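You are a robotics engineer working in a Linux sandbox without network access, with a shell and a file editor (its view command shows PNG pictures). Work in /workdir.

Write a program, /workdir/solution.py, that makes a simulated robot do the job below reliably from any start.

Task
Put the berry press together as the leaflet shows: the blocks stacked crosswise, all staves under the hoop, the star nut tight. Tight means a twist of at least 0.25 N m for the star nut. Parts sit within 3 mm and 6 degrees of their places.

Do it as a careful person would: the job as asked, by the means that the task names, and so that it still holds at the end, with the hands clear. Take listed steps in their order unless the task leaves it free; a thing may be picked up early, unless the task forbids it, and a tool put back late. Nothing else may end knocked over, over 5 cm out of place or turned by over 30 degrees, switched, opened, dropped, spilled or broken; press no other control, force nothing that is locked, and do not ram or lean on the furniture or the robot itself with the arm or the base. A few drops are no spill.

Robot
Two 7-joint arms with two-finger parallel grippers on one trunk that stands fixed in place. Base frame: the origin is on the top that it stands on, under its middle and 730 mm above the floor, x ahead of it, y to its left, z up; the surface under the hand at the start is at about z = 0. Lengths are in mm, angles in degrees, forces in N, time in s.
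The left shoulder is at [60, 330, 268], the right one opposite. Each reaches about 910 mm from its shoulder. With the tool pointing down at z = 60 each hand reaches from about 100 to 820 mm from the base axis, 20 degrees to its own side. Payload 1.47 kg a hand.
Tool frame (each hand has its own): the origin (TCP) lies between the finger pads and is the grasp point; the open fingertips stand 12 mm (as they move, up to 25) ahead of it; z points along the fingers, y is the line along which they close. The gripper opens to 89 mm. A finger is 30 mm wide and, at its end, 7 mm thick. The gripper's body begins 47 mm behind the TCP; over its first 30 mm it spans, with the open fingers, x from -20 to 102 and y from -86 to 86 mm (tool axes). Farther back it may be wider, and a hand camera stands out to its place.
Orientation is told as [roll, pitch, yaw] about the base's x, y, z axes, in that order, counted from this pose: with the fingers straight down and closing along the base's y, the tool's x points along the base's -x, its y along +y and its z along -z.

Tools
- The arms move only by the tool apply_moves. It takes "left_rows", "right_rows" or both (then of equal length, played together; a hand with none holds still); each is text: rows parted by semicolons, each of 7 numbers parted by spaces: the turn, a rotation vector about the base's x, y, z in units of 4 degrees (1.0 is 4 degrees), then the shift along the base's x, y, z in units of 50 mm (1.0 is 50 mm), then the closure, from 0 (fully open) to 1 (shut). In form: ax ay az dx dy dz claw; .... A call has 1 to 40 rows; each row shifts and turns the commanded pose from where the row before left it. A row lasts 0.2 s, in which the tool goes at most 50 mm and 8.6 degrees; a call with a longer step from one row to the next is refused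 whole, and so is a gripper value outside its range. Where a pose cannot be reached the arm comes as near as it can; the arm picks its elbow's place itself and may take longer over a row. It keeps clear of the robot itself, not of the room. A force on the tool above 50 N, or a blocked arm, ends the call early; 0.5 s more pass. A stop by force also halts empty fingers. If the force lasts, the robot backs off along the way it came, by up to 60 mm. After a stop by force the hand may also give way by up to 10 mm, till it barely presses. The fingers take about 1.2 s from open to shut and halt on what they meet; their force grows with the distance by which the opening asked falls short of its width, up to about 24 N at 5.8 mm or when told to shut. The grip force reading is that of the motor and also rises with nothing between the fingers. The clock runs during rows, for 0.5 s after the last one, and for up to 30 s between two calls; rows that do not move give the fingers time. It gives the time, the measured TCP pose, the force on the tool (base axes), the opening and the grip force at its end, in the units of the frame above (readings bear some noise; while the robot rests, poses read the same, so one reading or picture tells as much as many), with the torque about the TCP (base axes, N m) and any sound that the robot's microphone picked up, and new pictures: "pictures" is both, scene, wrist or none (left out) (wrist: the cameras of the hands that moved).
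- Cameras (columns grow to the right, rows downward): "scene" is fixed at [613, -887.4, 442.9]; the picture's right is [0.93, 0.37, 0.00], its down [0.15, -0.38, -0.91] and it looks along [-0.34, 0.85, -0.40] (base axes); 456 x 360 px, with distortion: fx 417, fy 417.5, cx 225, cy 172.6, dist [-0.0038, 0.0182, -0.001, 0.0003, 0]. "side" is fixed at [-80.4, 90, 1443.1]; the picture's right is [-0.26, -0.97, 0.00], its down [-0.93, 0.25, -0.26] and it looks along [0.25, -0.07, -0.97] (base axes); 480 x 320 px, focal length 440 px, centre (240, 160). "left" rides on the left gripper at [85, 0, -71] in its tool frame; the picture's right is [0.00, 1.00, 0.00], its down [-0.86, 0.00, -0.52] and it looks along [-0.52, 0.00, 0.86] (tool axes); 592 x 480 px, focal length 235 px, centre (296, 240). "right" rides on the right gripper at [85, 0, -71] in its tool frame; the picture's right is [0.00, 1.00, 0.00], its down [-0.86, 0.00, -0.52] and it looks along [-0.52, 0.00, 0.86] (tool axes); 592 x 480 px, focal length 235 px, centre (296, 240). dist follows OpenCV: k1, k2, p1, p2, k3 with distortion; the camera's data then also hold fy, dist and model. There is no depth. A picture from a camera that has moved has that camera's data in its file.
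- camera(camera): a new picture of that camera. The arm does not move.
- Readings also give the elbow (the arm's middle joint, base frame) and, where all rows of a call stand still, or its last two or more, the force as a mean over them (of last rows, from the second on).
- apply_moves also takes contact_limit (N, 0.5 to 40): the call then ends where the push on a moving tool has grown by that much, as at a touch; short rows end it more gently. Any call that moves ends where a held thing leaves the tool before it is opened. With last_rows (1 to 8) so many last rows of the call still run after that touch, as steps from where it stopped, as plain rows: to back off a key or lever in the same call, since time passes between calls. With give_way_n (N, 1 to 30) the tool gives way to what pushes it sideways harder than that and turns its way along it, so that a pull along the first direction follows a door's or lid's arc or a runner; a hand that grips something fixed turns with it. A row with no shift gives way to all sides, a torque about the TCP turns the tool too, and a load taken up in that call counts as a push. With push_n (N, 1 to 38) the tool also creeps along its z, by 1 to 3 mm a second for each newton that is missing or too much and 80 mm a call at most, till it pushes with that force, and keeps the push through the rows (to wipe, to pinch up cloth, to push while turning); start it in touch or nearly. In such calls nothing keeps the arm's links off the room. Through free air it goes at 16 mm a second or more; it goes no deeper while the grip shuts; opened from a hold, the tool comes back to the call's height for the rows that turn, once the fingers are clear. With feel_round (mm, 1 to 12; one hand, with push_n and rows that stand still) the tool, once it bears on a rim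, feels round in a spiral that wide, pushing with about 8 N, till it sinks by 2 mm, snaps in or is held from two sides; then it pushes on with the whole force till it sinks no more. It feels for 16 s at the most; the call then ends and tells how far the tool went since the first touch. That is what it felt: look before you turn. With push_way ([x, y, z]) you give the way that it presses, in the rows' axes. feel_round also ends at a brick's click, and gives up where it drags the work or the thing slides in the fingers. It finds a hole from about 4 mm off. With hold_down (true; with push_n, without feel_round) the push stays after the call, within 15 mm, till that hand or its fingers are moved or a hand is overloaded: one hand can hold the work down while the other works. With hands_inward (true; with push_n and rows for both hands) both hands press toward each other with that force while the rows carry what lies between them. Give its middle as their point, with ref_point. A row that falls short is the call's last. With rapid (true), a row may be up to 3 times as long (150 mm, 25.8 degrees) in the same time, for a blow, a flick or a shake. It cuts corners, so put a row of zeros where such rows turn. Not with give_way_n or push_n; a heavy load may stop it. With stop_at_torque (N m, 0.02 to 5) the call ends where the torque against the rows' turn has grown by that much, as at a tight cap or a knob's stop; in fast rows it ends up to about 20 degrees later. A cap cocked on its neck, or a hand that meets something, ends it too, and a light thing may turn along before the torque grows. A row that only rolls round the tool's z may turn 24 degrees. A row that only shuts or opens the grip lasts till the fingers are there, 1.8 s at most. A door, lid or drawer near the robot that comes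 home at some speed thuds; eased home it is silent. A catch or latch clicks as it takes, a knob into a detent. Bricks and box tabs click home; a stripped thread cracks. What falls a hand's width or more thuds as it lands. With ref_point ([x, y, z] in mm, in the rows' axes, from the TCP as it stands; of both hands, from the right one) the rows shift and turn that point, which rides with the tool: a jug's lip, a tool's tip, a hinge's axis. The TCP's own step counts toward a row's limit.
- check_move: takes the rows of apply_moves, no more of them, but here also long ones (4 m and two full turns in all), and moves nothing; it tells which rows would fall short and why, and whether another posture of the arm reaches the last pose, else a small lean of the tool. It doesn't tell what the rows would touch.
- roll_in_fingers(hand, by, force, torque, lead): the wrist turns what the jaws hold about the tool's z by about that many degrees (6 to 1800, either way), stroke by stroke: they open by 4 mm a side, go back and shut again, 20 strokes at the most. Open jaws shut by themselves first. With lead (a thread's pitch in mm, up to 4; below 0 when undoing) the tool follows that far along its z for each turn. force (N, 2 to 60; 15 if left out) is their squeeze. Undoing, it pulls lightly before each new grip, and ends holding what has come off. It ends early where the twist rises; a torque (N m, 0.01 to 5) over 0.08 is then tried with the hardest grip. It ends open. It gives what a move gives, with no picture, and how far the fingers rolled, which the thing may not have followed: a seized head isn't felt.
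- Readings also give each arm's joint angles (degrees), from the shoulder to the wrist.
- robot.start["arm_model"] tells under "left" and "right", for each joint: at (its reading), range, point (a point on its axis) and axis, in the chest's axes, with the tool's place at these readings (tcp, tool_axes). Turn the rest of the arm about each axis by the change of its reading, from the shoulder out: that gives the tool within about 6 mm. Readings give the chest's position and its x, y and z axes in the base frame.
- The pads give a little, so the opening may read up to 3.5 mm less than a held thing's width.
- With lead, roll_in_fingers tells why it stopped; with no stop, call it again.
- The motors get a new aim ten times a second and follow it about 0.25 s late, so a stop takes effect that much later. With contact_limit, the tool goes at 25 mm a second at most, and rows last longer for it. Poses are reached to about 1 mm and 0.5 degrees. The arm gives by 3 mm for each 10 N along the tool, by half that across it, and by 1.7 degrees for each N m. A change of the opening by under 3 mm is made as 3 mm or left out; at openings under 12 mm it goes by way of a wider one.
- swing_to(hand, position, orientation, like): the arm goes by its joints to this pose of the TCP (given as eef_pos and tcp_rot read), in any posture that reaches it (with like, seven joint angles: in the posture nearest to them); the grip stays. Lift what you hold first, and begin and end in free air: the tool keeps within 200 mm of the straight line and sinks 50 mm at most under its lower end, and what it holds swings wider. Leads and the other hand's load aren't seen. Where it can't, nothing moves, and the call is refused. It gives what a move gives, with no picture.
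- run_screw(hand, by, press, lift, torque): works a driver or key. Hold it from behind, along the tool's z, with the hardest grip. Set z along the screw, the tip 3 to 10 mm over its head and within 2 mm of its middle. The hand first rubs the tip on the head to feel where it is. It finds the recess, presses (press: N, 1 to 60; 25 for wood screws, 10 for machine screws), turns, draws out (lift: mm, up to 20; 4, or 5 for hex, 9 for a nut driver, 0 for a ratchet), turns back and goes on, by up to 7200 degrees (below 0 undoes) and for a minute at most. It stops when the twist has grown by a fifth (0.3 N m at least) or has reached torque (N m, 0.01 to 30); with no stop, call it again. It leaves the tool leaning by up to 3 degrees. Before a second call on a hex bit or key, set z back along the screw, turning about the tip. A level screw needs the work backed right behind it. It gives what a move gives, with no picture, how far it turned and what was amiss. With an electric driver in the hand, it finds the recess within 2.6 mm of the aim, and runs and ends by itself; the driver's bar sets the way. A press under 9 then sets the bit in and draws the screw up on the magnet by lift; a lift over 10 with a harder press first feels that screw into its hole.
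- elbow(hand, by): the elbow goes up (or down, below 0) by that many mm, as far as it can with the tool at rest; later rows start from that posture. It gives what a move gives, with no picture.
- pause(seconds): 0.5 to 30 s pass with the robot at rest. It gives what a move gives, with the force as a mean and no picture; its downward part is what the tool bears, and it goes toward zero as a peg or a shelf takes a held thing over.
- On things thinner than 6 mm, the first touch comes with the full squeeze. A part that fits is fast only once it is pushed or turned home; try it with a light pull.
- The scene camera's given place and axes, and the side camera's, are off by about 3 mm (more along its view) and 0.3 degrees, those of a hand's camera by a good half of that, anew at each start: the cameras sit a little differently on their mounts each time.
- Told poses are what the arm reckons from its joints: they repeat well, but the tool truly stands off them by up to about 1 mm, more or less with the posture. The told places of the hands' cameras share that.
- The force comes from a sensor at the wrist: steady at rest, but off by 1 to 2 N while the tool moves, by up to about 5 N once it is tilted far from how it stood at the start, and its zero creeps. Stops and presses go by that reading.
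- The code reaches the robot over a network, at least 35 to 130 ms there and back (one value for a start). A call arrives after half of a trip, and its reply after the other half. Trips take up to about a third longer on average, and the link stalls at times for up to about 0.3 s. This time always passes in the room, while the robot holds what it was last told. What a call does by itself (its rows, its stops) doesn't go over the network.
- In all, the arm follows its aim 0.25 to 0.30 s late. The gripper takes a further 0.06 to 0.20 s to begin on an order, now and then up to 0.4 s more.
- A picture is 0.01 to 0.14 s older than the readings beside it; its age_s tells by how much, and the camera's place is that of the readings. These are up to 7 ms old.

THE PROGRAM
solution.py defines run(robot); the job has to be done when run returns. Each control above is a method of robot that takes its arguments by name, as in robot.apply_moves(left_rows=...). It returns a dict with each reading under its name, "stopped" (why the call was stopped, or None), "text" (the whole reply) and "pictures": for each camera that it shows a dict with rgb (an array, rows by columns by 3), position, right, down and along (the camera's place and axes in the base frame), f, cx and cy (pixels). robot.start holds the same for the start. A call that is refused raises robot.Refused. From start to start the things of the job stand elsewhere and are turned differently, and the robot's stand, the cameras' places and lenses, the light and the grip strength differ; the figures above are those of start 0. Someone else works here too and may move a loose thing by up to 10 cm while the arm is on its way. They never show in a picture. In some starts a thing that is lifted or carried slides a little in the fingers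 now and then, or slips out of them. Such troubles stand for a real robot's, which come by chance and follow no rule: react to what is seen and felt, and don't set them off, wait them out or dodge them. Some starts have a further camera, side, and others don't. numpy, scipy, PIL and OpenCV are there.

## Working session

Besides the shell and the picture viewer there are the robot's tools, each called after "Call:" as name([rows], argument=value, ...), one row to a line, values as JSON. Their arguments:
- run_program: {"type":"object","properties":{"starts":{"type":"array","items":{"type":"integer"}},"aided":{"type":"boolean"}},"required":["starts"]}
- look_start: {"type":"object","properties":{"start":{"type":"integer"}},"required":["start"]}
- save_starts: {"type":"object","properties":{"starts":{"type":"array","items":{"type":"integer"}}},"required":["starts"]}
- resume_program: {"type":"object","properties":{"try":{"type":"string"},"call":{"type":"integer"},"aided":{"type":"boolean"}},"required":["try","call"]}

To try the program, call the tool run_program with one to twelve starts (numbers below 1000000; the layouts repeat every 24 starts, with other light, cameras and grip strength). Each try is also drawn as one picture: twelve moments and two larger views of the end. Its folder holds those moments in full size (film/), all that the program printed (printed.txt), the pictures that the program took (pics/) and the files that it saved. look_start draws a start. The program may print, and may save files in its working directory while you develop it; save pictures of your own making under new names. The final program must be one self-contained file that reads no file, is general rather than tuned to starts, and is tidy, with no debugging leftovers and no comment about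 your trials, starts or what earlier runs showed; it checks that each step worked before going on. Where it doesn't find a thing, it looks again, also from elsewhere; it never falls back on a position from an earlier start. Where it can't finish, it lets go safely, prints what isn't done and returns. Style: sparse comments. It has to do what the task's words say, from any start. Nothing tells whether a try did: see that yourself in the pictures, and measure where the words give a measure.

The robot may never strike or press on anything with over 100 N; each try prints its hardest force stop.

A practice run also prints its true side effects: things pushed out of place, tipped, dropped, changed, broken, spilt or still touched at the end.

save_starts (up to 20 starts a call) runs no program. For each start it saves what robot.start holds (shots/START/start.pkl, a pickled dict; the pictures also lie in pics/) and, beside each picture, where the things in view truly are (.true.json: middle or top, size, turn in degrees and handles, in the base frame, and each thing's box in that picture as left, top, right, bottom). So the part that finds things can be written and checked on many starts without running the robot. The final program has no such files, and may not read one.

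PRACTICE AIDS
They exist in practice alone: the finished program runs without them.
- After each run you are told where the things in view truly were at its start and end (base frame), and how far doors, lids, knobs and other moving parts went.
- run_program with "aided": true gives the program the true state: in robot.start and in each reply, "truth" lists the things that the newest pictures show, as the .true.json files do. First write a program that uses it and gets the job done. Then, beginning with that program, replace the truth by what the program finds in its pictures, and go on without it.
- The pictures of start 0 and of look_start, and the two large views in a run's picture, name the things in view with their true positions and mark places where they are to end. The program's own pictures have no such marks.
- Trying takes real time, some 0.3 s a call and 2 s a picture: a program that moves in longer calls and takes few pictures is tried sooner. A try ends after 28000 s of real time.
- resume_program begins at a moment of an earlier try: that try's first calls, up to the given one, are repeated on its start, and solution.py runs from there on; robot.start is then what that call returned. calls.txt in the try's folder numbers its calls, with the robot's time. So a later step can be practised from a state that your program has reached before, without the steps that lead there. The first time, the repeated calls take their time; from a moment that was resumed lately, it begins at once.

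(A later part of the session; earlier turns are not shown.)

```bash
cd /workdir && cat src/g_scene.py src/h_pilot.py harness.py ed.py dev.py lg rl.py
```

```text
# ---------------------------------------------------------------- the scene

class Stage:
    """One step of the leaflet, with seats in the press's frame.

    A part is lined up at hover over its seat and let go no higher than drop. A guided one has to enter something.
    """

    def __init__(self, name, shape, seats, hover, drop=2.5, guided=True):
        self.name, self.shape, self.seats = name, shape, seats
        self.hover, self.drop, self.guided = hover, drop, guided


class Goal(Pose):
    """Where a part is let go over its seat."""

    def __init__(self, pose, stage, seat):
        super().__init__(pose.t + stage.drop * EZ, pose.R)
        self.stage, self.seat = stage, seat


BLOCK_OFFSET = 21.0
STAGES = [Stage('strainer', STRAINER, [flat(0, 0, SLOT_FLOOR)], 104, 4),
          Stage('half plates', PLATE, [flat(0, 0, 31.6, yaw) for yaw in (-90, 90)], 23, 9),
          Stage('lower blocks', BLOCK, [flat(0, y, 60.6) for y in both_ways(BLOCK_OFFSET)], 10, guided=False),
          Stage('upper blocks', BLOCK, [flat(x, 0, 86.6, 90) for x in both_ways(BLOCK_OFFSET)], 10, guided=False),
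          Stage('thrust disc', DISC, [flat(0, 0, 99.6)], 32, 5),
          Stage('staves', STAVE, [Pose(polar(SLOT_RADIUS, a, SLOT_FLOOR + 50), turn(EZ, a + 90)) for a in range(0, 360, 36)], 21, 5),
          Stage('hoop', HOOP, [flat(0, 0, SLOT_FLOOR + 85)], 22, 5),
          Stage('star nut', NUT, [flat(0, 0, 109.6)], 22, 14.5)]
GOOD_FIT, ALLOWED_FIT = (2.2, 4.5), (3.5, 6.5)
PARTS = (HOOP, STRAINER, DISC, PLATE, NUT, BLOCK, STAVE)


class Scene:
    def __init__(self):
        self.things = [Thing(STAND, Pose())]

    def all(self, shape):
        return [thing for thing in self.things if thing.shape is shape]

    def missing(self, shape):
        return shape.count - len(self.all(shape))

    @property
    def press(self):
        return self.all(PRESS)[0]

    @property
    def mat(self):
        return self.all(UNDERLAY)[0]

    @property
    def parts(self):
        return [thing for thing in self.things if thing.shape in PARTS]

    def ground(self, points):
        return MAT * (np.abs(self.mat.pose.local(points)[..., :2]) < MAT_HALF).all(-1)

    def open_seats(self, stage):
        return [seat for seat in stage.seats if not any(thing.seat is seat for thing in self.things)]

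    def undone(self):
        return [stage for stage in STAGES if self.open_seats(stage)]

    def goals(self, stage):
        return [Goal(self.press.pose @ seat @ spin, stage, seat) for seat in self.open_seats(stage) for spin in SPINS[stage.shape]]

    def intruders(self, but=None):
        """The parts that lie in the press, but not in a seat; the topmost first."""
        inside = [thing for thing in self.parts
                  if not thing.seat and thing is not but and norm(self.press.pose.local(thing.skin)[:, :2]).min() < 82]
        return sorted(inside, key=lambda thing: -thing.middle[2])

    def exposed(self):
        """The parts in the press that lie open to view and can have been knocked out of place."""
        k = STAGES.index(self.undone()[0])
        seats = STAGES[k].seats + (STAGES[k - 1].seats if STAGES[k - 1].shape in (BLOCK, STAVE) else [])
        return [thing for thing in self.parts if thing.seat in seats] + self.intruders()

    def assign_seats(self, press):
        """Counts an exposed part as seated if it lies in a seat, and the steps before are done."""
        former = {thing: thing.seat for thing in self.exposed()}
        for thing in former:
            thing.seat = None
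        for stage in self.undone():
            for seat, thing in itertools.product(self.open_seats(stage), former):
                limits = ALLOWED_FIT if former[thing] is seat else GOOD_FIT
                if thing.shape is stage.shape and np.less(misfit(thing, press @ seat), limits).all():
                    thing.seat = seat
            if self.open_seats(stage):
                return

    def shift_press(self, pose):
        pose = flat(*pose.t[:2], MAT, heading(pose.R[:, 0]))
        change, self.press.pose = pose @ self.press.pose.inv(), pose
        for thing in self.things:
            if thing.seat:
                thing.pose = change @ thing.pose
# ---------------------------------------------------------------- getting about

class Pilot:
    """Takes one arm at a time through free air, while the other waits out of the way."""

    DETOURS = vec((0, 0, 0), (0, 0, 50), (0, 0, 110), (-70, 0, 50), (70, 0, 50), (-70, 0, 130), (0, 0, 180))

    def __init__(self, planner):
        self.planner = planner

    @staticmethod
    def rise(arm):
        top = raised(arm.aim, arm.carried)
        if top.t[2] > arm.aim.t[2] + 8:
            arm.go(top)

    def park(self, arm):
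        self.rise(arm)
        self.swing(arm, arm.home, arm.home_joints)

    def make_way(self, arm):
        for other in self.planner.arms:
            if other is not arm:
                self.park(other)
        self.rise(arm)

    def fly(self, arm, pose, joints):
        self.make_way(arm)
        self.swing(arm, pose, joints)

    def visit(self, arm, pose):
        """Takes the empty hand to a pose in whatever posture; false if that is out of reach."""
        self.make_way(arm)
        points = self.planner.space(arm).points
        path = [arm.aim.toward(pose, share) for share in np.linspace(0.1, 0.9, 9)]
        if all(hand_gap(points, step, FULL_OPENING) > 20 for step in path) and arm.reaches(pose):
            arm.go(pose, pace=40)
            return True
        (joints,), (reached,) = arm.chain.solve([pose])
        if reached:
            self.swing(arm, pose, joints)
        return reached

    @staticmethod
    def clearance(space, start, end):
        """The room to spare when the joints turn evenly from one posture to the other."""
        arm = space.arm
        joints = np.linspace(start, end, 4 + int(np.abs(end - start).max() / 4))
        t, R, _, _ = arm.chain.forward(joints)
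        corners = hand_corners(arm.opening)
        skin = np.r_[corners.reshape(-1, 3), corners.mean(1), arm.carried[::15]] @ R.transpose(0, 2, 1) + t[:, None]
        gaps = np.array([space.tall.query(skin)[0].min(1), space.link_gap(joints), skin[..., 2].min(1)])
        wanted = np.minimum(vec(30, 20, CRUISE - 15), np.minimum(gaps[:, 0], gaps[:, -1]) - 4)
        return (gaps.min(1) - wanted).min()

    def swing(self, arm, pose, joints, depth=3):
        if max(arm.pose.gap(pose)) < 2:
            return
        space = self.planner.space(arm, [arm.load])
        if self.clearance(space, arm.joints, joints) >= 0 and arm.swing(pose, joints):
            return
        middle = (arm.joints + joints) / 2
        poses = [arm.chain.pose(middle).shifted(by) for by in self.DETOURS]
        vias = [(min(self.clearance(space, arm.joints, via), self.clearance(space, via, joints), 0), via_pose, via)
                for via_pose, via, reached in zip(poses, *arm.chain.solve(poses, middle)) if reached]
        if not depth or not vias:
            raise Trouble(f'no clear way for the {arm.name} arm')
        self.swing(arm, *max(vias, key=lambda via: via[0])[1:], depth - 1)
        self.swing(arm, pose, joints, depth - 1)
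import os
os.environ.setdefault('OMP_NUM_THREADS','1')
import sys; sys.path.insert(0,'/workdir')
import dev,pickle,cv2,time,traceback,functools,numpy as np
cv2.setNumThreads(1)
S=dev.load(); globals().update({k:v for k,v in S.__dict__.items() if not k.startswith('__')})
open('built.py','w').write(dev.build())
LOG=open('log.txt','w'); T0=time.time(); ST=dict(n=0,t=0,truth={},pic=0,rt=0,job=None,view=None)
os.makedirs('ov',exist_ok=True)
def log(*a): print('%4d %5.0f %4.0f'%(ST['n'],ST['t'],time.time()-T0),*a,file=LOG,flush=True)
NAME={'round strainer':STRAINER,'half pressing plate':PLATE,'press block':BLOCK,'red thrust disc':DISC,'basket stave':STAVE}
def f1(v): return '('+' '.join('%.1f'%x for x in np.ravel(v))+')'
def desc(t):
    R=t.pose.R; return '%s %s y%.1f t%.1f sc%.2f%s'%(t.shape.name,f1(t.middle),heading(R[:,0]),angle(R[:,2],EZ),t.score,'L' if t.level else '')
def err(t):
    L=[k for k in ST['truth'] if NAME.get(k['name']) is t.shape]
    if not L: return ''
    k=min(L,key=lambda k:norm(np.array(k['centre'])-t.middle)); e=t.middle-k['centre']
    if norm(e)>25: return ''
    return 'ERR%s true y%s t%s'%(f1(e),k['yaw'],k['tilt'])
class Proxy:
    def __init__(s,r): s.r=r; s.start=r.start; s.Refused=r.Refused
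    def __getattr__(s,name):
        f=getattr(s.r,name)
        def call(**k):
            t=time.time(); ST['n']+=1
            try: r=f(**k)
            except s.r.Refused as e:
                log('   REFUSED',name,str(e)[:200]); raise
            ST['rt']+=time.time()-t; ST['t']=r.get('time',ST['t'])
            if name=='camera': ST['truth']=r.get('truth',[])
            hand=k.get('hand') or k.get('camera') or ('left' if 'left_rows' in k else 'right')
            if name=='check_move':
                if 'every row is in reach' not in r['text']: log('   CHECK',r['text'][:300])
            elif name!='camera':
                log('      .',name[:5],hand[0],f1(r[hand+'_eef_pos']),f1(r[hand+'_tcp_rot']),'F',f1(r[hand+'_wrist_force']),'op',r[hand+'_opening'],'j7 %.0f'%r[hand+'_joint angles'][6],(r.get('stopped') or '').replace('the force on the tool changed by as much as was asked','TOUCH').split('; the commanded')[0][:160])
                snd=[v for kk,v in r.items() if 'sound' in kk or 'heard' in kk]
                if snd: log('   SOUND',snd)
            return r
        return call
COL={'stave':(0,255,0),'block':(255,255,0),'base':(0,255,255)}
def overlay(view,tag,things=None):
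    allt=ST['job'].scene.things; s=2
    im=cv2.resize(view.rgb[...,::-1],None,fx=s,fy=s,interpolation=cv2.INTER_CUBIC)
    for t in things or allt:
        if not len(t.shape.points): continue
        m=Match(t,[view],allt)
        for u,v in view.project(t.pose(t.shape.points[m.index])):
            cv2.circle(im,(int(((u+.5)*s-.5)*16),int(((v+.5)*s-.5)*16)),16,COL.get(t.shape.name,(255,0,255)),-1,cv2.LINE_AA,4)
    cv2.imwrite('ov/%04d_%s.jpg'%(view.n,tag),im,[1,88])
def dump(tag):
    J=ST['job']
    d=dict(things=[(t.shape.name,t.pose.t,t.pose.R,t.score,t.level,t.moves,[(i,j) for i,st in enumerate(STAGES) for j,q in enumerate(st.seats) if q is t.seat]) for t in J.scene.things],
        arms=[dict(error=a.mount.error.copy(),white=a.mount.white,claw=a.claw,aim=(a.aim.t,a.aim.R),load=J.scene.things.index(a.load) if a.load in J.scene.things else None,hold=a.hold and (a.hold.t,a.hold.R),width=a.width) for a in J.arms],start={k:v for k,v in J.robot.start.items() if k!='pictures'})
    pickle.dump(d,open('ov/%04d_%s.state'%(ST['n'],tag),'wb'))
def wrap(cls,name,before=None,after=None):
    raw=cls.__dict__[name]; static=isinstance(raw,staticmethod); f=raw.__func__ if static else raw
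    def g(*a,**k):
        c=before(*a,**k) if before else None
        try: r=f(*a,**k)
        except Trouble as e:
            if after: after(c,e,*a,**k)
            raise
        if after: after(c,r,*a,**k)
        return r
    setattr(cls,name,staticmethod(g) if static else g)
def a_look(c,v,arm):
    v.n=ST['n']; ST['view']=v
    pickle.dump(dict(jpg=cv2.imencode('.png',v.rgb)[1],told=(v.told.t,v.told.R),f=v.f,centre=v.centre,tool=(v.tool.t,v.tool.R),opening=arm.opening,hand=arm.name,error=arm.mount.error.copy(),white=arm.mount.white,truth=ST['truth'],hold=arm.load and (arm.load.shape.name,arm.hold.t,arm.hold.R,arm.taken.hand.R),things=[(t.shape.name,t.pose.t,t.pose.R,t.level,bool(t.seat)) for t in ST['job'].scene.things]),open('ov/%04d.view'%v.n,'wb'))
wrap(Arm,'look',after=a_look)
def a_survey(c,r,w,*a,**k):
    log('SURVEY',r or '',[f1(a.mount.error*[1,1,1,10,10,10]) for a in w.arms],'missing',[(s.name,w.scene.missing(s)) for s in (RACK,BOARD,*PARTS) if w.scene.missing(s)])
    for t in w.scene.things[1:]:
        if t not in c: log('    ',desc(t),err(t))
wrap(Watch,'survey',lambda w:[],a_survey)
wrap(Watch,'find_missing',lambda w,*a,**k:(log('FIND',a and a[0]),list(w.scene.things))[1],a_survey)
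def a_gone(c,r,w,things,views,*a):
    if r: log('  GONE',[desc(t) for t in r]); overlay(views[-1],'gone')
wrap(Watch,'gone',after=a_gone)
def a_refine(c,r,w,t,views):
    log('   refine',desc(t),'moved',f1(t.pose.t-c.t),'%.1f'%c.gap(t.pose)[1],err(t),r or ''); overlay(views[-1],'refine',[t])
wrap(Watch,'refine',lambda w,t,v:t.pose,a_refine)
wrap(Watch,'review',lambda w,t,v:t.pose,a_refine)
wrap(Watch,'audit',lambda w,v:log('AUDIT',len(v)),lambda c,r,w,v:[log('    ',desc(t),'seat' if t.seat else 'LOOSE',err(t),r or '') for t in w.scene.parts if norm((t.middle-w.scene.press.pose.t)[:2])<110 and not t.seat])
def a_press(c,r,w,views): log('   press moved',f1(w.scene.press.pose.t-c.t),'%.2f'%c.gap(w.scene.press.pose)[1],r if isinstance(r,Exception) else f1(np.r_[r.t,rotvec(r.R)]))
wrap(Watch,'refine_press',lambda w,v:w.scene.press.pose,a_press)
def a_load(c,r,w,arm,view):
    d=arm.hold@c.inv(); t=arm.load
    log('   load',desc(t),'in hand',f1(arm.hold(t.shape.middle)-c(t.shape.middle)),f1(rotvec(d.R)),err(t)); overlay(view,'load',[t,w.scene.press])
wrap(Watch,'follow_load',lambda w,arm,v:arm.hold,a_load)
def a_plan(c,m,j,st):
    if isinstance(m,Exception): return log('PLAN failed',st.name,m)
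    log('PLAN',st.name,'%.1fs'%(time.time()-c),desc(m.thing),m.arm.name,'final' if isinstance(m.put.pose,Goal) else 'ASIDE','to',f1(m.put.pose.t),'gap %.1f %.1f'%(m.pick.gap,m.put.gap),'cost %.1f %.1f %.1f'%(m.pick.cost,m.pick.grasp.cost,m.put.cost),'w',m.pick.grasp.width,'op',m.pick.opening,m.put.opening,'tilt %d %d'%(angle(m.pick.hand.R[:,2],-EZ),angle(m.put.hand.R[:,2],-EZ)))
wrap(Job,'plan',lambda j,st:(dump('plan'),time.time())[1],a_plan)
def a_lower(c,r,j,arm,target,stage): log('  LOWER',r or '','calls',ST['n']-c[0],'height %.1f'%(arm.load.pose.t[2]-target.t[2]),'side',f1((arm.aim.t-c[1])[:2]))
wrap(Job,'lower',lambda j,arm,*a:(ST['n'],arm.aim.t),a_lower)
def a_check(c,r,j,arm,t,seat):
    log('  CHECK',desc(t),'seated' if t.seat else 'NOT SEATED' if seat else 'aside',f1(misfit(t,j.scene.press.pose@seat)) if seat else '',err(t),r or '')
wrap(Job,'check',after=a_check)
class Abort(Exception): pass
def b_step(j,st):
    n=sum(bool(t.seat) for t in j.scene.parts); ST['best']=max(ST.get('best',0),n); ST.setdefault('cnt',collections.Counter())[n]+=1
    if n<ST['best']-ST.get('back',2) or ST['cnt'][n]>ST.get('limit',9) or n>=ST.get('upto',99): raise Abort('%d seated, best %d'%(n,ST['best']))
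wrap(Job,'step',b_step,lambda c,r,*a:r and log('TROUBLE',r))
wrap(Job,'recover',after=lambda c,r,*a:r and log('TROUBLE in recover',r))
wrap(Planner,'put_down',lambda p,arm,goals:log('  REPLAN put',len(goals)))
init=Job.__init__
def init2(s,r): init(s,r); ST['job']=s
Job.__init__=init2
SH={s.name:s for s in (STAND,PRESS,UNDERLAY,RACK,BOARD,HOOP,STRAINER,DISC,PLATE,NUT,BLOCK,STAVE)}
def restore(J,d):
    J.scene.things[:]=[]
    for n,t,R,sc,lv,mv,seat in d['things']:
        k=Thing(SH[n],Pose(t,Rotation.from_matrix(R).as_matrix()),sc); k.level,k.moves=lv,mv; k.seat=STAGES[seat[0][0]].seats[seat[0][1]] if seat else None; J.scene.things.append(k)
    J.scene.shift_press(J.scene.press.pose)
    for k in J.scene.things:
        if k.seat and 'snap' in ST: k.pose=J.scene.press.pose@k.seat
    for a,e in zip(J.arms,d['arms']):
        a.mount.error,a.mount.white,a.claw,a.aim,a.width=e['error'],e['white'],e['claw'],Pose(*e['aim']),e['width']
        a.aim=a.pose if max(a.aim.gap(a.pose))>3 else a.aim
        if e['load'] is not None: a.load,a.hold=J.scene.things[e['load']],Pose(*e['hold'])
def main(robot,state=None):
    robot=Proxy(robot)
    if state:
        d=pickle.load(open(state,'rb')); robot.start={**d['start'],**robot.start}; ST['n']=int(os.path.basename(state)[:4])
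        Watch.survey=lambda w:restore(ST['job'],d)
    try: S.run(robot)
    except Abort as e:
        log('ABORT',e); print('ABORT',e)
    except Exception:
        log('CRASH',traceback.format_exc()); print('CRASH')
    log('END','undone',[s.name for s in ST['job'].scene.undone()],'robot time %.0f'%ST['rt'])
def sub(f,a,b,c=1):
    f='/workdir/'+f; s=open(f).read(); assert s.count(a)>=1,(f,a); open(f,'w').write(s.replace(a,b,c))
def between(f,a,b,new):
    f='/workdir/'+f; s=open(f).read(); i=s.index(a); j=s.index(b,i) if b else len(s); open(f,'w').write(s[:i]+new+s[j:])
A,B,C,D,E,F,G,H,I,J=['src/'+n+'.py' for n in 'a_base b_arm c_shapes d_vision e_search f_plan g_scene h_pilot i_watch j_job'.split()]
import sys,glob,pickle,types,time
import numpy as np, cv2
np.set_printoptions(precision=2,suppress=True,linewidth=170)
def build():
    return '\n\n'.join(open(f).read() for f in sorted(glob.glob('/workdir/src/*.py')))
def load():
    m=types.ModuleType('sol'); src=build(); open('/workdir/_built.py','w').write(src); exec(compile(src,'/workdir/_built.py','exec'),m.__dict__); sys.modules['sol']=m; return m
OFF={6:(0,100),8:(0,100),9:(-50,150),10:(-50,50),13:(0,50),15:(0,100),19:(0,100),21:(0,100),23:(-50,150)}
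def off(i): return np.array([*OFF.get(i%24,(0,0)),0.])
def data(i): return pickle.load(open(f'/workdir/data/{i}.pkl','rb'))
#!/bin/bash
# lg run from to [all]
f=runs/$1/log.txt
if [ -n "$4" ]; then awk -v a=$2 -v b=$3 '$1>=a && $1<=b' $f | cut -c1-200; else awk -v a=${2:-0} -v b=${3:-99999} '$1>=a && $1<=b' $f | grep -v '^.\{15\}       \.' | grep -v "press moved\|CHECK [lr][ei][fg]" | cut -c1-200; fi
from vt import *
import glob,os
def f1(v): return '('+' '.join('%.1f'%x for x in np.ravel(v))+')'
class FR:
    def __init__(s,st): s.start=st
def state(run,n):
    f=[f for f in sorted(glob.glob(f'runs/{run}/ov/*.state')) if int(os.path.basename(f)[:4])<=n][-1]
    d=pickle.load(open(f,'rb')); J=Job(FR(d['start'])); J.scene.things[:]=[]
    for n,t,R,sc,lv,mv,seat in d['things']:
        k=Thing(SH[n],Pose(t,R),sc); k.level,k.moves=lv,mv; k.seat=STAGES[seat[0][0]].seats[seat[0][1]] if seat else None; J.scene.things.append(k)
    for a,e in zip(J.arms,d['arms']):
        a.mount.error,a.mount.white,a.claw,a.aim,a.width=e['error'],e['white'],e['claw'],Pose(*e['aim']),e['width']
    return J
def view(run,n,J=None):
    d=pickle.load(open(f'runs/{run}/ov/%04d.view'%n,'rb')); t,R=d['told']
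    if J: m=J.arms[HANDS.index(d['hand'])].mount
    else: m=Mount(); m.error,m.white=d['error'],d['white']
    v=View(dict(position=t,right=R[:,0],down=R[:,1],along=R[:,2],f=d['f'],cx=d['centre'][0]+.5,cy=d['centre'][1]+.5,rgb=cv2.imdecode(d['jpg'],1)),m,Pose(*d['tool']),d['opening']); v.truth=d['truth']; v.hand=d['hand']; v.n=n
    return v
def numbers(run): return [int(os.path.basename(f)[:4]) for f in sorted(glob.glob(f'runs/{run}/ov/*.view'))]
def near(J,p,shape=None): return min([t for t in J.scene.things if shape in (None,t.shape)],key=lambda t:norm(t.middle-p))
def scene_at(run,n):
    """job with the scene as it was at view n, and the view"""
    d=pickle.load(open(f'runs/{run}/ov/%04d.view'%n,'rb')); J=state(run,max(n,int(os.path.basename(sorted(glob.glob(f'runs/{run}/ov/*.state'))[0])[:4])))
    J.scene.things[:]=[]
    for nm,t,R,lv,seat in d['things']:
        k=Thing(SH[nm],Pose(t,R)); k.level=lv; k.seat=seat or None; J.scene.things.append(k)
    v=view(run,n,J); arm=J.arms[HANDS.index(d['hand'])]; arm.pose=arm.aim=v.tool; arm.opening=d['opening']; arm.load=None
    if d['hold']:
        nm,t,R,TR=d['hold']; arm.hold=Pose(t,R); arm.load=near(J,(v.tool@arm.hold)(SH[nm].middle),SH[nm]); arm.load.pose=v.tool@arm.hold
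        arm.taken=Way(Pose(R=TR),Grasp(Pose(),0),0)
    return J,arm,v
NAME={'round strainer':STRAINER,'half pressing plate':PLATE,'press block':BLOCK,'red thrust disc':DISC,'basket stave':STAVE}
def err(t,truth):
    L=[k for k in truth if NAME.get(k['name']) is t.shape]
    if not L: return None
    k=min(L,key=lambda k:norm(np.array(k['centre'])-t.middle)); e=t.middle-k['centre']
    return e if norm(e)<30 else None
```

```bash
cd /workdir && cat src/c_shapes.py src/d_vision.py
```

```text
# ---------------------------------------------------------------- shapes

MAT, MAT_HALF = 8.0, vec(163.5, 419)
SLOT_RADIUS, SLOT_FLOOR, RING_TOP, SPINDLE_TOP = 64.0, 28.2, 43.0, 125.3


class Shape:
    """A thing's edges (to see it), skin points (to keep clear of it) and inner boxes (which hide others)."""

    def __init__(self, name, count=1, hues=None, convincing=0.5):
        self.name, self.count, self.hues, self.convincing = name, count, hues, convincing
        self.points, self.tangents, self.skin = np.empty((3, 0, 3))
        self.faces, self.solids = np.empty((2, 0, 2, 3))
        self.smooth = np.empty(0, bool)

    def line(self, start, end, faces, step, smooth=False):
        length = norm(end - start)
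        count = max(4 if length > 10 else 1, round(length / step))
        self.points = np.r_[self.points, start + np.outer((np.arange(count) + 0.5) / count, end - start)]
        self.tangents = np.r_[self.tangents, [unit(end - start)] * count]
        self.faces = np.r_[self.faces, [faces] * count]
        self.smooth = np.r_[self.smooth, [smooth] * count]

    def wall(self, corners, low, high, step=5.0):
        """A round wall, which shows an edge only where it turns away from the eye."""
        outward = unit(np.cross(np.roll(corners, -1, 0) - corners, EZ))
        for corner, faces in zip(corners, zip(np.roll(outward, 1, 0), outward)):
            self.line(corner + low * EZ, corner + high * EZ, faces, step, smooth=True)
        return self

    def outline(self, corners, z, step=6.0, up=EZ, closed=True):
        """A level edge that runs with the material on its left."""
        corners = corners + z * EZ
        for a, b in list(zip(corners, np.roll(corners, -1, 0)))[:None if closed else -1]:
            outward = unit(np.cross(b - a, EZ))
            self.line(a, b, (up, outward), step)
        return self

    def pad(self, corners, low, high, step=4.0):
        """Skin on the walls and the top of a convex prism."""
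        middle = corners.mean(0)
        rim = np.concatenate([np.linspace(a, b, int(norm(b - a) / step) + 1, endpoint=False)
                              for a, b in zip(corners, np.roll(corners, -1, 0))])
        walls = [rim + z * EZ for z in np.linspace(low, high, int((high - low) / step / 1.5) + 2)]
        rings = np.linspace(0, 1, int(norm(rim - middle).min() / step / 2) + 1, endpoint=False)
        top = [middle + share * (rim[::2] - middle) + high * EZ for share in rings]
        self.skin = np.concatenate([self.skin, *walls, *top])
        return self

    def rings(self, radii, z):
        self.skin = np.concatenate([self.skin] + [circle(radius, step=4) + z * EZ for radius in radii])
        return self

    def solid(self, half_x, half_y, low, high, x=0.0, y=0.0):
        self.solids = np.r_[self.solids, [[(x, y, (low + high) / 2), (half_x, half_y, (high - low) / 2)]]]
        return self

    def middle(self):
        return (self.skin.min(0) + self.skin.max(0)) / 2

    def radius(self):
        return norm(self.skin - self.middle).max()

    def core(self):
        """Points a little under the skin."""
        inside = self.middle + np.clip(self.skin - self.middle, -self.inset, self.inset)
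        return inside[::1 + len(inside) // 300]

    def inset(self):
        return np.maximum(np.ptp(self.skin, axis=0) / 2 - 3, 0)

    def box(self, size, step=7.0, skin_step=4.0, rounding=0.6):
        self.half = vec(*size) / 2
        x, y, z = self.half - rounding
        corners = oblong(x, y)
        self.outline(corners, z, step).outline(corners, -z, step, up=-EZ)
        for corner in corners:
            self.line(corner - z * EZ, corner + z * EZ, np.diag(np.sign(corner))[:2], step)
        x, y, z = self.half
        return self.pad(oblong(x, y), -z, z, skin_step).solid(x, y, -z, z)


def oblong(x, y):
    return vec((x, y, 0), (-x, y, 0), (-x, -y, 0), (x, -y, 0))


def circle(radius, first=0.0, last=360.0, step=5.0):
    count = max(12, int(np.radians(abs(last - first)) * radius / step))
    return polar(radius, np.linspace(first, last, count, endpoint=abs(last - first) < 360))


def make_press():
    press = Shape('base', convincing=0.3)
    press.outline(circle(79.1, step=8), RING_TOP, 8).outline(polar(54.2, np.arange(360, 0, -18)), RING_TOP, 9)
    for k in range(10):
        slot = flat(0, 0, 0, 36 * k)(oblong(6.35, 15.9)[::-1] + SLOT_RADIUS * EX)
        press.outline(slot, RING_TOP, 7)
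    press.outline(circle(97.2, -168, 168, 8), 41.2, 8, closed=False)
    press.outline(circle(91.7, 168, -168, 8), 41.2, 8, closed=False)
    for side in (-1, 1):
        wall = oblong(12, 2) + vec(-109, 15.5 * side, 0)
        press.outline(wall, 41.2, 4).pad(wall, 25, 42)
    press.wall(circle(4.9), 50, SPINDLE_TOP - 2, 8).outline(circle(4.8), SPINDLE_TOP).pad(circle(5), SLOT_FLOOR, SPINDLE_TOP)
    press.pad(circle(97), 10, SLOT_FLOOR).rings((54, 62, 70, 79, 92, 97), RING_TOP).rings((54, 97), 36)
    return press.solid(68, 68, 15, SLOT_FLOOR)


def make_plate():
    arc = circle(50.7, 1, 179)
    notch = vec((-14.9, 0.7, 0), (-5.7, 12.15, 0), (5.7, 12.15, 0), (14.9, 0.7, 0))
    outline = np.r_[arc, notch]
    return Shape('half plate', 2, convincing=0.46).outline(outline, 16).outline(outline, 0, 7, up=-EZ).pad(arc, 0, 16).solid(32, 12, 0, 16, y=25)


def make_nut():
    angles = np.arange(0, 360, 7.5)
    lobes = polar(22.9 + 1.83 * np.cos(np.radians(6 * angles)), angles)
    nut = Shape('star nut', convincing=0.35).outline(lobes, 46).outline(lobes, 30.5, up=-EZ).outline(circle(13, step=4), 0, up=-EZ)
    nut.wall(circle(13, step=4), 1, 21, 4).wall(polar(24.6, np.arange(0, 360, 60)), 32, 45, 4)
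    return nut.pad(lobes, 28, 47).pad(circle(13), 0, 28).solid(15, 15, 28, 47)


def make_rack():
    rack = Shape('rack', 2, convincing=0.42).box((270, 32, 20), 10, rounding=0)
    for k in range(-2, 3):
        rack.outline(oblong(16.5, 6.7)[::-1] + 54 * k * EX, 10, 8)
    return rack


PRESS, PLATE, NUT, RACK = make_press(), make_plate(), make_nut(), make_rack()
STRAINER = Shape('strainer').outline(circle(52), 3).outline(circle(10.6, step=3), 19).outline(circle(6.1)[::-1], 19)
STRAINER.pad(circle(52), 0, 3).pad(circle(10.6), 3, 19).solid(36, 36, 0, 3)
DISC = Shape('thrust disc').outline(circle(29, step=3), 10).outline(circle(29, step=4), 0, up=-EZ)
DISC.outline(circle(8)[::-1], 10).pad(circle(29), 0, 10).solid(20, 20, 0, 10)
HOOP = Shape('hoop').outline(circle(77.6), 18).outline(circle(56.5)[::-1], 18).outline(circle(77.6, step=8), 0, 8, up=-EZ)
HOOP.rings([77.6], 0).rings([77.6], 9).rings((56.5, 67, 77.6), 18)
BLOCK = Shape('block', 4, (4, 35)).box((74, 22, 26), 6)
STAVE = Shape('stave', 10, (22, 80), 0.53).box((31, 12, 100), 6, rounding=0.75)
BOARD = Shape('leaflet', convincing=0.42).box((420, 305, 4), 12, 10, 0).solid(210, 150, -80, 1)
BOARD_SLOPE = 60.0
UNDERLAY = Shape('mat', convincing=0.3).outline(oblong(*MAT_HALF), MAT, 15)
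UNDERLAY.skin = Shape('rim').outline(oblong(*MAT_HALF), MAT, 4).points



def make_stand():
    """The robot's camera mast and the feet of its arms."""
    stand = Shape('stand').pad(circle(46), 0, 55).pad(oblong(74, 26) - 6 * EX, 60, 105, 6).pad(circle(30) - 30 * EX, 100, 300, 8)
    for y in (-330, 330):
        stand.pad(circle(64) + (60, y, 0), 0, 13).pad(circle(50) + (60, y, 0), 13, 150, 6)
        stand.pad(circle(60) + (60, y, 0), 150, 330, 8).solid(42, 42, 14, 300, 60, y)
    return stand.solid(32, 32, 0, 85).solid(74, 26, 85, 104, -6)


STAND = make_stand()


class Thing:
    def __init__(self, shape, pose, score=0.0):
        self.shape, self.pose, self.score = shape, pose, score
        self.seat, self.moves, self.level = None, 0, False

    @property
    def skin(self):
        return self.pose(self.shape.skin)

    @property
    def middle(self):
        return self.pose(self.shape.middle)


def hand_boxes(opening):
    """Middles and half sizes of the boxes that enclose the gripper; the first four are the fingers."""
    gap, tip = opening / 2, reach(opening)
    spans = [((-15, side * gap, tip - back), (15, side * (gap + thick), tip - front))
             for front, back, thick in ((0, 10, 7), (10, 40, 12)) for side in (-1, 1)]
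    spans += [((-15, side * min(gap, 20), -60), (15, side * (gap + thick), tip - front))
              for front, thick in ((40, 24), (55, 41)) for side in (-1, 1)]
    spans += [((-20, -53, -72), (26, 53, -47)), ((-28, -53, -85), (30, 53, -72)), ((-38, -53, -160), (38, 53, -85)),
              ((-58, -18, -115), (-35, 18, -80)), ((70, -15, -98), (104, 15, -60)), ((35, -8, -125), (85, 8, -85))]
    spans = np.array(spans, float)
    return spans.mean(1), np.abs(spans[:, 1] - spans[:, 0]) / 2


CORNERS = np.array(list(itertools.product((-1, 1), repeat=3)), float)


def hand_corners(opening):
    middles, halves = hand_boxes(opening)
    return middles[:, None] + halves[:, None] * CORNERS
# ---------------------------------------------------------------- vision

BINS = 12
NOISE = 4.0


class Mount:
    """How a hand camera sits, against the place that is told for it."""

    SPREAD = vec(1.5, 1.5, 2.5, 0.2, 0.2, 0.2)

    def __init__(self):
        self.error, self.white = np.zeros(6), np.ones(3)

    @property
    def pose(self):
        return Pose(self.error[:3], from_rotvec(self.error[3:]))


class View:
    def __init__(self, picture, mount, tool, opening):
        self.told = Pose(picture['position'], np.c_[picture['right'], picture['down'], picture['along']])
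        self.f, self.centre = picture['f'], vec(picture['cx'], picture['cy']) - 0.5
        self.mount, self.tool = mount, tool
        self.rgb = np.ascontiguousarray(picture['rgb'])
        self.free = np.pad(np.ones(np.subtract(self.rgb.shape[:2], 10), bool), 5)
        self.mask(*tool(hand_corners(opening)[:10]))

    @property
    def pose(self):
        return self.told @ self.mount.pose

    def project(self, points):
        p = self.pose.local(points)
        return self.centre + self.f * p[..., :2] / np.maximum(p[..., 2:], 1)

    def shows(self, points):
        u, v = np.clip(self.project(points).round(), 0, vec(*self.free.shape[::-1]) - 1).astype(int).T
        return self.free[v, u] & (norm(self.pose.t - points) < 600)

    def colours(self, points):
        u, v = self.project(points).round().astype(int).T
        return self.image[v, u]

    def rays(self, pixels):
        return np.c_[(pixels - self.centre) / self.f, np.ones(len(pixels))] @ self.pose.R.T

    def mask(self, *bodies):
        """Leaves out what these convex bodies hide."""
        covered = np.zeros(self.free.shape, np.uint8)
        for points in bodies:
            cv2.fillConvexPoly(covered, cv2.convexHull(self.project(points).round().astype(np.int32)), 1)
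        self.free &= cv2.dilate(covered, np.ones((5, 5), np.uint8)) == 0

    def image(self):
        return cv2.GaussianBlur(self.rgb.astype(np.float32), (0, 0), 0.6)

    def edges(self):
        """For each direction, how much an edge is at or near each pixel."""
        image = cv2.GaussianBlur(self.image, (0, 0), 0.6)
        gx, gy = (cv2.Scharr(image, cv2.CV_32F, k, 1 - k, scale=1 / 32) for k in (1, 0))
        xx, yy, xy = (cv2.GaussianBlur(v[..., 0] + v[..., 1] + v[..., 2], (0, 0), 0.6) for v in (gx * gx, gy * gy, gx * gy))
        across, power = np.arctan2(2 * xy, xx - yy) / 2, np.hypot(2 * xy, xx - yy)
        v, u = np.indices(power.shape, np.float32)
        du, dv = np.cos(across), np.sin(across)
        ridge = power / (power + NOISE ** 2)
        for side in (-1, 1):
            ridge *= power >= cv2.remap(power, u + side * du, v + side * dv, cv2.INTER_LINEAR)
        ridge, across = (255 * ridge).astype(np.uint8), (np.degrees(across) % 180).astype(np.uint8)
        maps = []
        for k in range(BINS):
            agreement = 255 * np.sin(np.radians(np.arange(256) + 0.5) - k * np.pi / BINS) ** 16
            thin = cv2.multiply(ridge, cv2.LUT(across, agreement.astype(np.uint8)), scale=1 / 255)
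            for share in (0.95, 0.7, 0.5):
                thin = np.maximum(thin, cv2.convertScaleAbs(cv2.dilate(thin, np.ones((3, 3), np.uint8)), alpha=share))
            maps.append(thin)
        return np.array(maps)

    def segments(self):
        """Straight edges, each as the rays through its two ends."""
        found = [cv2.createLineSegmentDetector(quant=1.2).detect(self.rgb[..., k].copy())[0] for k in (0, 1)]
        ends = np.concatenate([f.reshape(-1, 2, 2) for f in found if f is not None] + [np.empty((0, 2, 2))])
        u, v = ends.mean(1).astype(int).T
        ends = ends[(norm(ends[:, 0] - ends[:, 1]) > 18) & self.free[v, u]]
        twin = np.triu(np.abs(ends[:, None] - ends).max((2, 3)) < 2.5, 1).any(0)
        return self.rays(ends[~twin].reshape(-1, 2)).reshape(-1, 2, 3)


def support(views, points, tangents, faces=None, smooth=None):
    """Edge evidence for these edge elements, summed over the views, and the number of views that show each."""
    total, seen = np.zeros((2, len(points)), np.float32)
    points, tangents = points.astype(np.float32), tangents.astype(np.float32)
    for view in views:
        camera = view.pose
        R, ray = camera.R.astype(np.float32), points - camera.t.astype(np.float32)
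        x, y, z = (ray @ R).T
        z = np.maximum(z, 1)
        u, v = x / z * view.f + np.float32(view.centre[0] + 0.5), y / z * view.f + np.float32(view.centre[1] + 0.5)
        rows, columns = view.free.shape
        i = np.flatnonzero((u > 0) & (u < columns) & (v > 0) & (v < rows) & (z < 520))
        i = i[view.free[v[i].astype(int), u[i].astype(int)]]
        if faces is not None:
            first, second = np.einsum('nkj,nj->kn', faces[i], ray[i]) < 0
            i = i[np.where(smooth[i], first ^ second, first | second)]
        a, b, c = (tangents[i] @ R).T
        direction = np.arctan2(b - y[i] / z[i] * c, a - x[i] / z[i] * c)
        total[i] += view.edges[np.rint(direction * (BINS / np.pi)).astype(int) % BINS, v[i].astype(int), u[i].astype(int)]
        seen[i] += 1
    return total / 255, seen


def rough_scores(views, shape, t, R, stride=1):
    pick = slice(None, None, stride)
    scores = []
    for k in range(0, len(t), 2000):
        back = R[k:k + 2000].transpose(0, 2, 1).astype(np.float32)
        points, tangents = shape.points[pick] @ back + t[k:k + 2000, None], shape.tangents[pick] @ back
        faces = shape.faces[pick].reshape(-1, 3).astype(np.float32) @ back
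        smooth = np.tile(shape.smooth[pick], len(back))
        total, seen = support(views, points.reshape(-1, 3), tangents.reshape(-1, 3), faces.reshape(-1, 2, 3), smooth)
        size = points.shape[1]
        scores.append(total.reshape(-1, size).sum(1) / (seen.reshape(-1, size).sum(1) + size / 4))
    return np.concatenate(scores) if scores else np.empty(0)


def hidden(eyes, points, things):
    """Which of the points the things hide from the eye that goes with each."""
    result = np.zeros(len(points), bool)
    for thing in things:
        start, way = thing.pose.local(points), (eyes - points) @ thing.pose.R
        way = np.where(np.abs(way) < 1e-6, 1e-6, way)
        for middle, half in thing.shape.solids:
            a, b = (middle - half - start) / way, (middle + half - start) / way
            near, far = np.minimum(a, b).max(1), np.maximum(a, b).min(1)
            result |= (near < far) & (far > 0.01) & (near < 1)
    return result


def around(thing, others):
    return [o for o in others if o is not thing and norm(o.pose.t - thing.pose.t) < 220 + o.shape.radius]


class Match:
    """A thing's edge points that the views should show, and the picture edges found next to them."""

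    def __init__(self, thing, views, others=()):
        self.thing, self.views = thing, views
        shape, pose = thing.shape, thing.pose
        points, faces = pose(shape.points), shape.faces @ pose.R.T
        self.cameras = [view.pose for view in views]
        chosen = []
        for k, (view, camera) in enumerate(zip(views, self.cameras)):
            facing = np.einsum('nkj,nj->nk', faces, unit(camera.t - points))
            ok = view.shows(points) & np.where(shape.smooth, facing.prod(1) < 0, facing.max(1) > 0.05)
            ok &= np.abs(np.sum(unit(camera.t - points) * (shape.tangents @ pose.R.T), 1)) < 0.96
            chosen.append(np.c_[np.full(ok.sum(), k), np.flatnonzero(ok)])
        self.view, self.index = np.concatenate(chosen).T
        eyes = np.array([camera.t for camera in self.cameras])
        clear = ~hidden(eyes[self.view], points[self.index], around(thing, others))
        self.view, self.index = self.view[clear], self.index[clear]

    def measure(self, span):
        """Seeks the edges up to span pixels off; sets their offsets, weights and pull on the points."""
        shape, pose = self.thing.shape, self.thing.pose
        R = np.array([camera.R for camera in self.cameras])[self.view]
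        f = vec(*(view.f for view in self.views))[self.view, None]
        self.points = pose(shape.points[self.index])
        self.local = p = np.einsum('nj,njk->nk', self.points - np.array([c.t for c in self.cameras])[self.view], R)
        t = np.einsum('nj,njk->nk', shape.tangents[self.index] @ pose.R.T, R)
        xy = p[:, :2] / p[:, 2:]
        along = unit(t[:, :2] - xy * t[:, 2:])
        across = along[:, ::-1] * (-1, 1)
        self.local_pull = np.c_[across, -np.sum(across * xy, 1)] * f / p[:, 2:]
        self.pull = np.einsum('njk,nk->nj', R, self.local_pull)
        steps = np.arange(-int(2 * span) - 4, int(2 * span) + 5) / 2
        spots = f * xy + np.array([view.centre for view in self.views])[self.view]
        grid = spots[:, None, None] + vec(-1.5, 0, 1.5)[:, None, None] * along[:, None, None] + steps[:, None] * across[:, None, None]
        grid = grid.astype(np.float32)
        patch = np.empty((len(p), 3, len(steps), 3), np.float32)
        for k in np.unique(self.view):
            mine = self.view == k
            strip = cv2.remap(self.views[k].image, grid[mine].reshape(mine.sum(), -1, 2), None, cv2.INTER_LINEAR)
            patch[mine] = strip.reshape(mine.sum(), 3, -1, 3)
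        profile = patch.mean(1)
        slope = np.sum(((profile[:, 3:] - profile[:, :-3]) / 1.5) ** 2, 2)
        drift = np.sum(((patch[:, 2] - patch[:, 0]) / 3) ** 2, 2)[:, 2:-3]
        before, peak, after = slope[:, :-2], slope[:, 1:-1], slope[:, 2:]
        offsets = steps[2:-3] + 0.25 + 0.25 * np.clip((after - before) / (2 * peak - before - after + 1e-6), -1, 1)
        quality = peak / (peak + 4 * drift + NOISE ** 2) * ((peak >= before) & (peak > after))
        liking = quality * (peak + 1) ** 0.1 / (1 + (offsets / (0.6 * span)) ** 2)
        best = np.arange(len(p)), liking.argmax(1)
        self.offset, self.quality = offsets[best], quality[best]
        self.weight = self.quality / (1 + (self.offset / (0.4 * span)) ** 2) ** (1 if span > 2.5 else 2)
        self.closeness = (quality / (1 + (offsets / 1.1) ** 4)).max(1)
        return self

    def jacobian(self):
        return np.c_[self.pull, np.radians(np.cross(self.points - self.thing.pose.t, self.pull))]

    @property
    def score(self):
        return self.closeness.sum() / (len(self.closeness) + 15)

    def score_along(self, way):
        """The score of those edges that a shift this way would move."""
        weights = (self.pull @ way) ** 2
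        return weights @ self.closeness / (weights.sum() + 0.5)

    @property
    def coverage(self):
        return len(self.index) / np.sum(~self.thing.shape.smooth)


ANY = vec(20, 20, 20, 20, 20, 20)
LEVEL = vec(20, 20, 5, 0.01, 0.01, 20)
SLIDING = vec(3, 3, 0.01, 0.01, 0.01, 1)
EDGE_SPREAD = 1.0


def fit(thing, views, others=(), spread=ANY, spans=(6, 6, 4, 4, 3, 2, 2), axes=np.eye(3)):
    """Moves the thing onto its edges, as far as the spread (mm and degrees about the axes) lets it."""
    origin, frame = thing.pose, np.kron(np.eye(2), axes)
    prior = frame @ np.diag(spread ** -2.0) @ frame.T
    for k, span in enumerate(spans):
        if k % 3 == 0:
            match = Match(thing, views, others)
        if len(match.index) < 10:
            break
        J, weight = match.measure(span).jacobian(), match.weight / EDGE_SPREAD ** 2
        moved = np.r_[thing.pose.t - origin.t, rotvec(thing.pose.R @ origin.R.T)]
        step = np.linalg.solve(J.T * weight @ J + prior + 0.02 * np.eye(6), J.T * weight @ match.offset - prior @ moved)
        thing.pose = Pose(thing.pose.t + step[:3], from_rotvec(step[3:]) @ thing.pose.R)
    return rate(thing, views, others)


def rate(thing, views, others=()):
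    match = Match(thing, views, others)
    thing.score = match.measure(2).score * tint(thing, views, others) if len(match.index) else 0.0
    return match


def tint(thing, views, others):
    """The share of the thing's inside that has its hue in the pictures."""
    if thing.shape.hues is None:
        return 1.0
    points, eyes, places, colours = thing.pose(thing.shape.core[::7]), [], [], []
    for view in views:
        shown = points[view.shows(points)]
        eyes.append(np.broadcast_to(view.pose.t, shown.shape))
        places.append(shown)
        colours.append(view.colours(shown) / view.mount.white)
    r, g, b = np.concatenate(colours)[~hidden(np.concatenate(eyes), np.concatenate(places), around(thing, others))].T
    hue = np.degrees(np.arctan2(g - b, r - g))
    right = (hue > thing.shape.hues[0]) & (hue < thing.shape.hues[1]) & (r - b > 0.07 * (r + g + b))
    return min(1.0, right.sum() / (0.9 * len(right) + 1))


def calibrate(things, views, others, spreads):
    """Fits the things and the cameras' mounts together."""
    mounts = list({id(view.mount): view.mount for view in views}.values())
    owner = np.array([mounts.index(view.mount) for view in views])
    prior = np.concatenate([Mount.SPREAD] * len(mounts) + spreads) ** -2.0
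    for span in (5, 4, 3, 3, 2, 2, 2):
        H, g = np.diag(prior), np.zeros(len(prior))
        g[:6 * len(mounts)] = -prior[:6 * len(mounts)] * np.concatenate([m.error for m in mounts])
        for k, thing in enumerate(things, len(mounts)):
            match = Match(thing, views, others)
            if not len(match.index):
                continue
            J = np.zeros((len(match.index), len(prior)))
            J[:, 6 * k:6 * k + 6] = match.measure(span).jacobian()
            camera = -np.c_[match.local_pull, np.radians(np.cross(match.local, match.local_pull))]
            for m in range(len(mounts)):
                J[:, 6 * m:6 * m + 6] = camera * (owner[match.view] == m)[:, None]
            H += J.T * match.weight @ J
            g += J.T * match.weight @ match.offset
        steps = np.linalg.solve(H, g).reshape(-1, 6)
        for mount, step in zip(mounts, steps):
            mount.error += step
        for thing, step in zip(things, steps[len(mounts):]):
            thing.pose = Pose(thing.pose.t + step[:3], from_rotvec(step[3:]) @ thing.pose.R)


def balance(views, mat):
    """Takes the grey mat as each camera's white."""
    points = mat.pose(vec(*itertools.product(range(-140, 141, 20), range(-400, 401, 20), [MAT])))
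    for mount in {view.mount for view in views}:
        colours = np.concatenate([view.colours(points[view.shows(points)]) for view in views if view.mount is mount]) + 1
        shares = colours / colours.mean(1, keepdims=True)
        mount.white = np.median(shares[np.ptp(shares, axis=1) < 0.35], 0)
```

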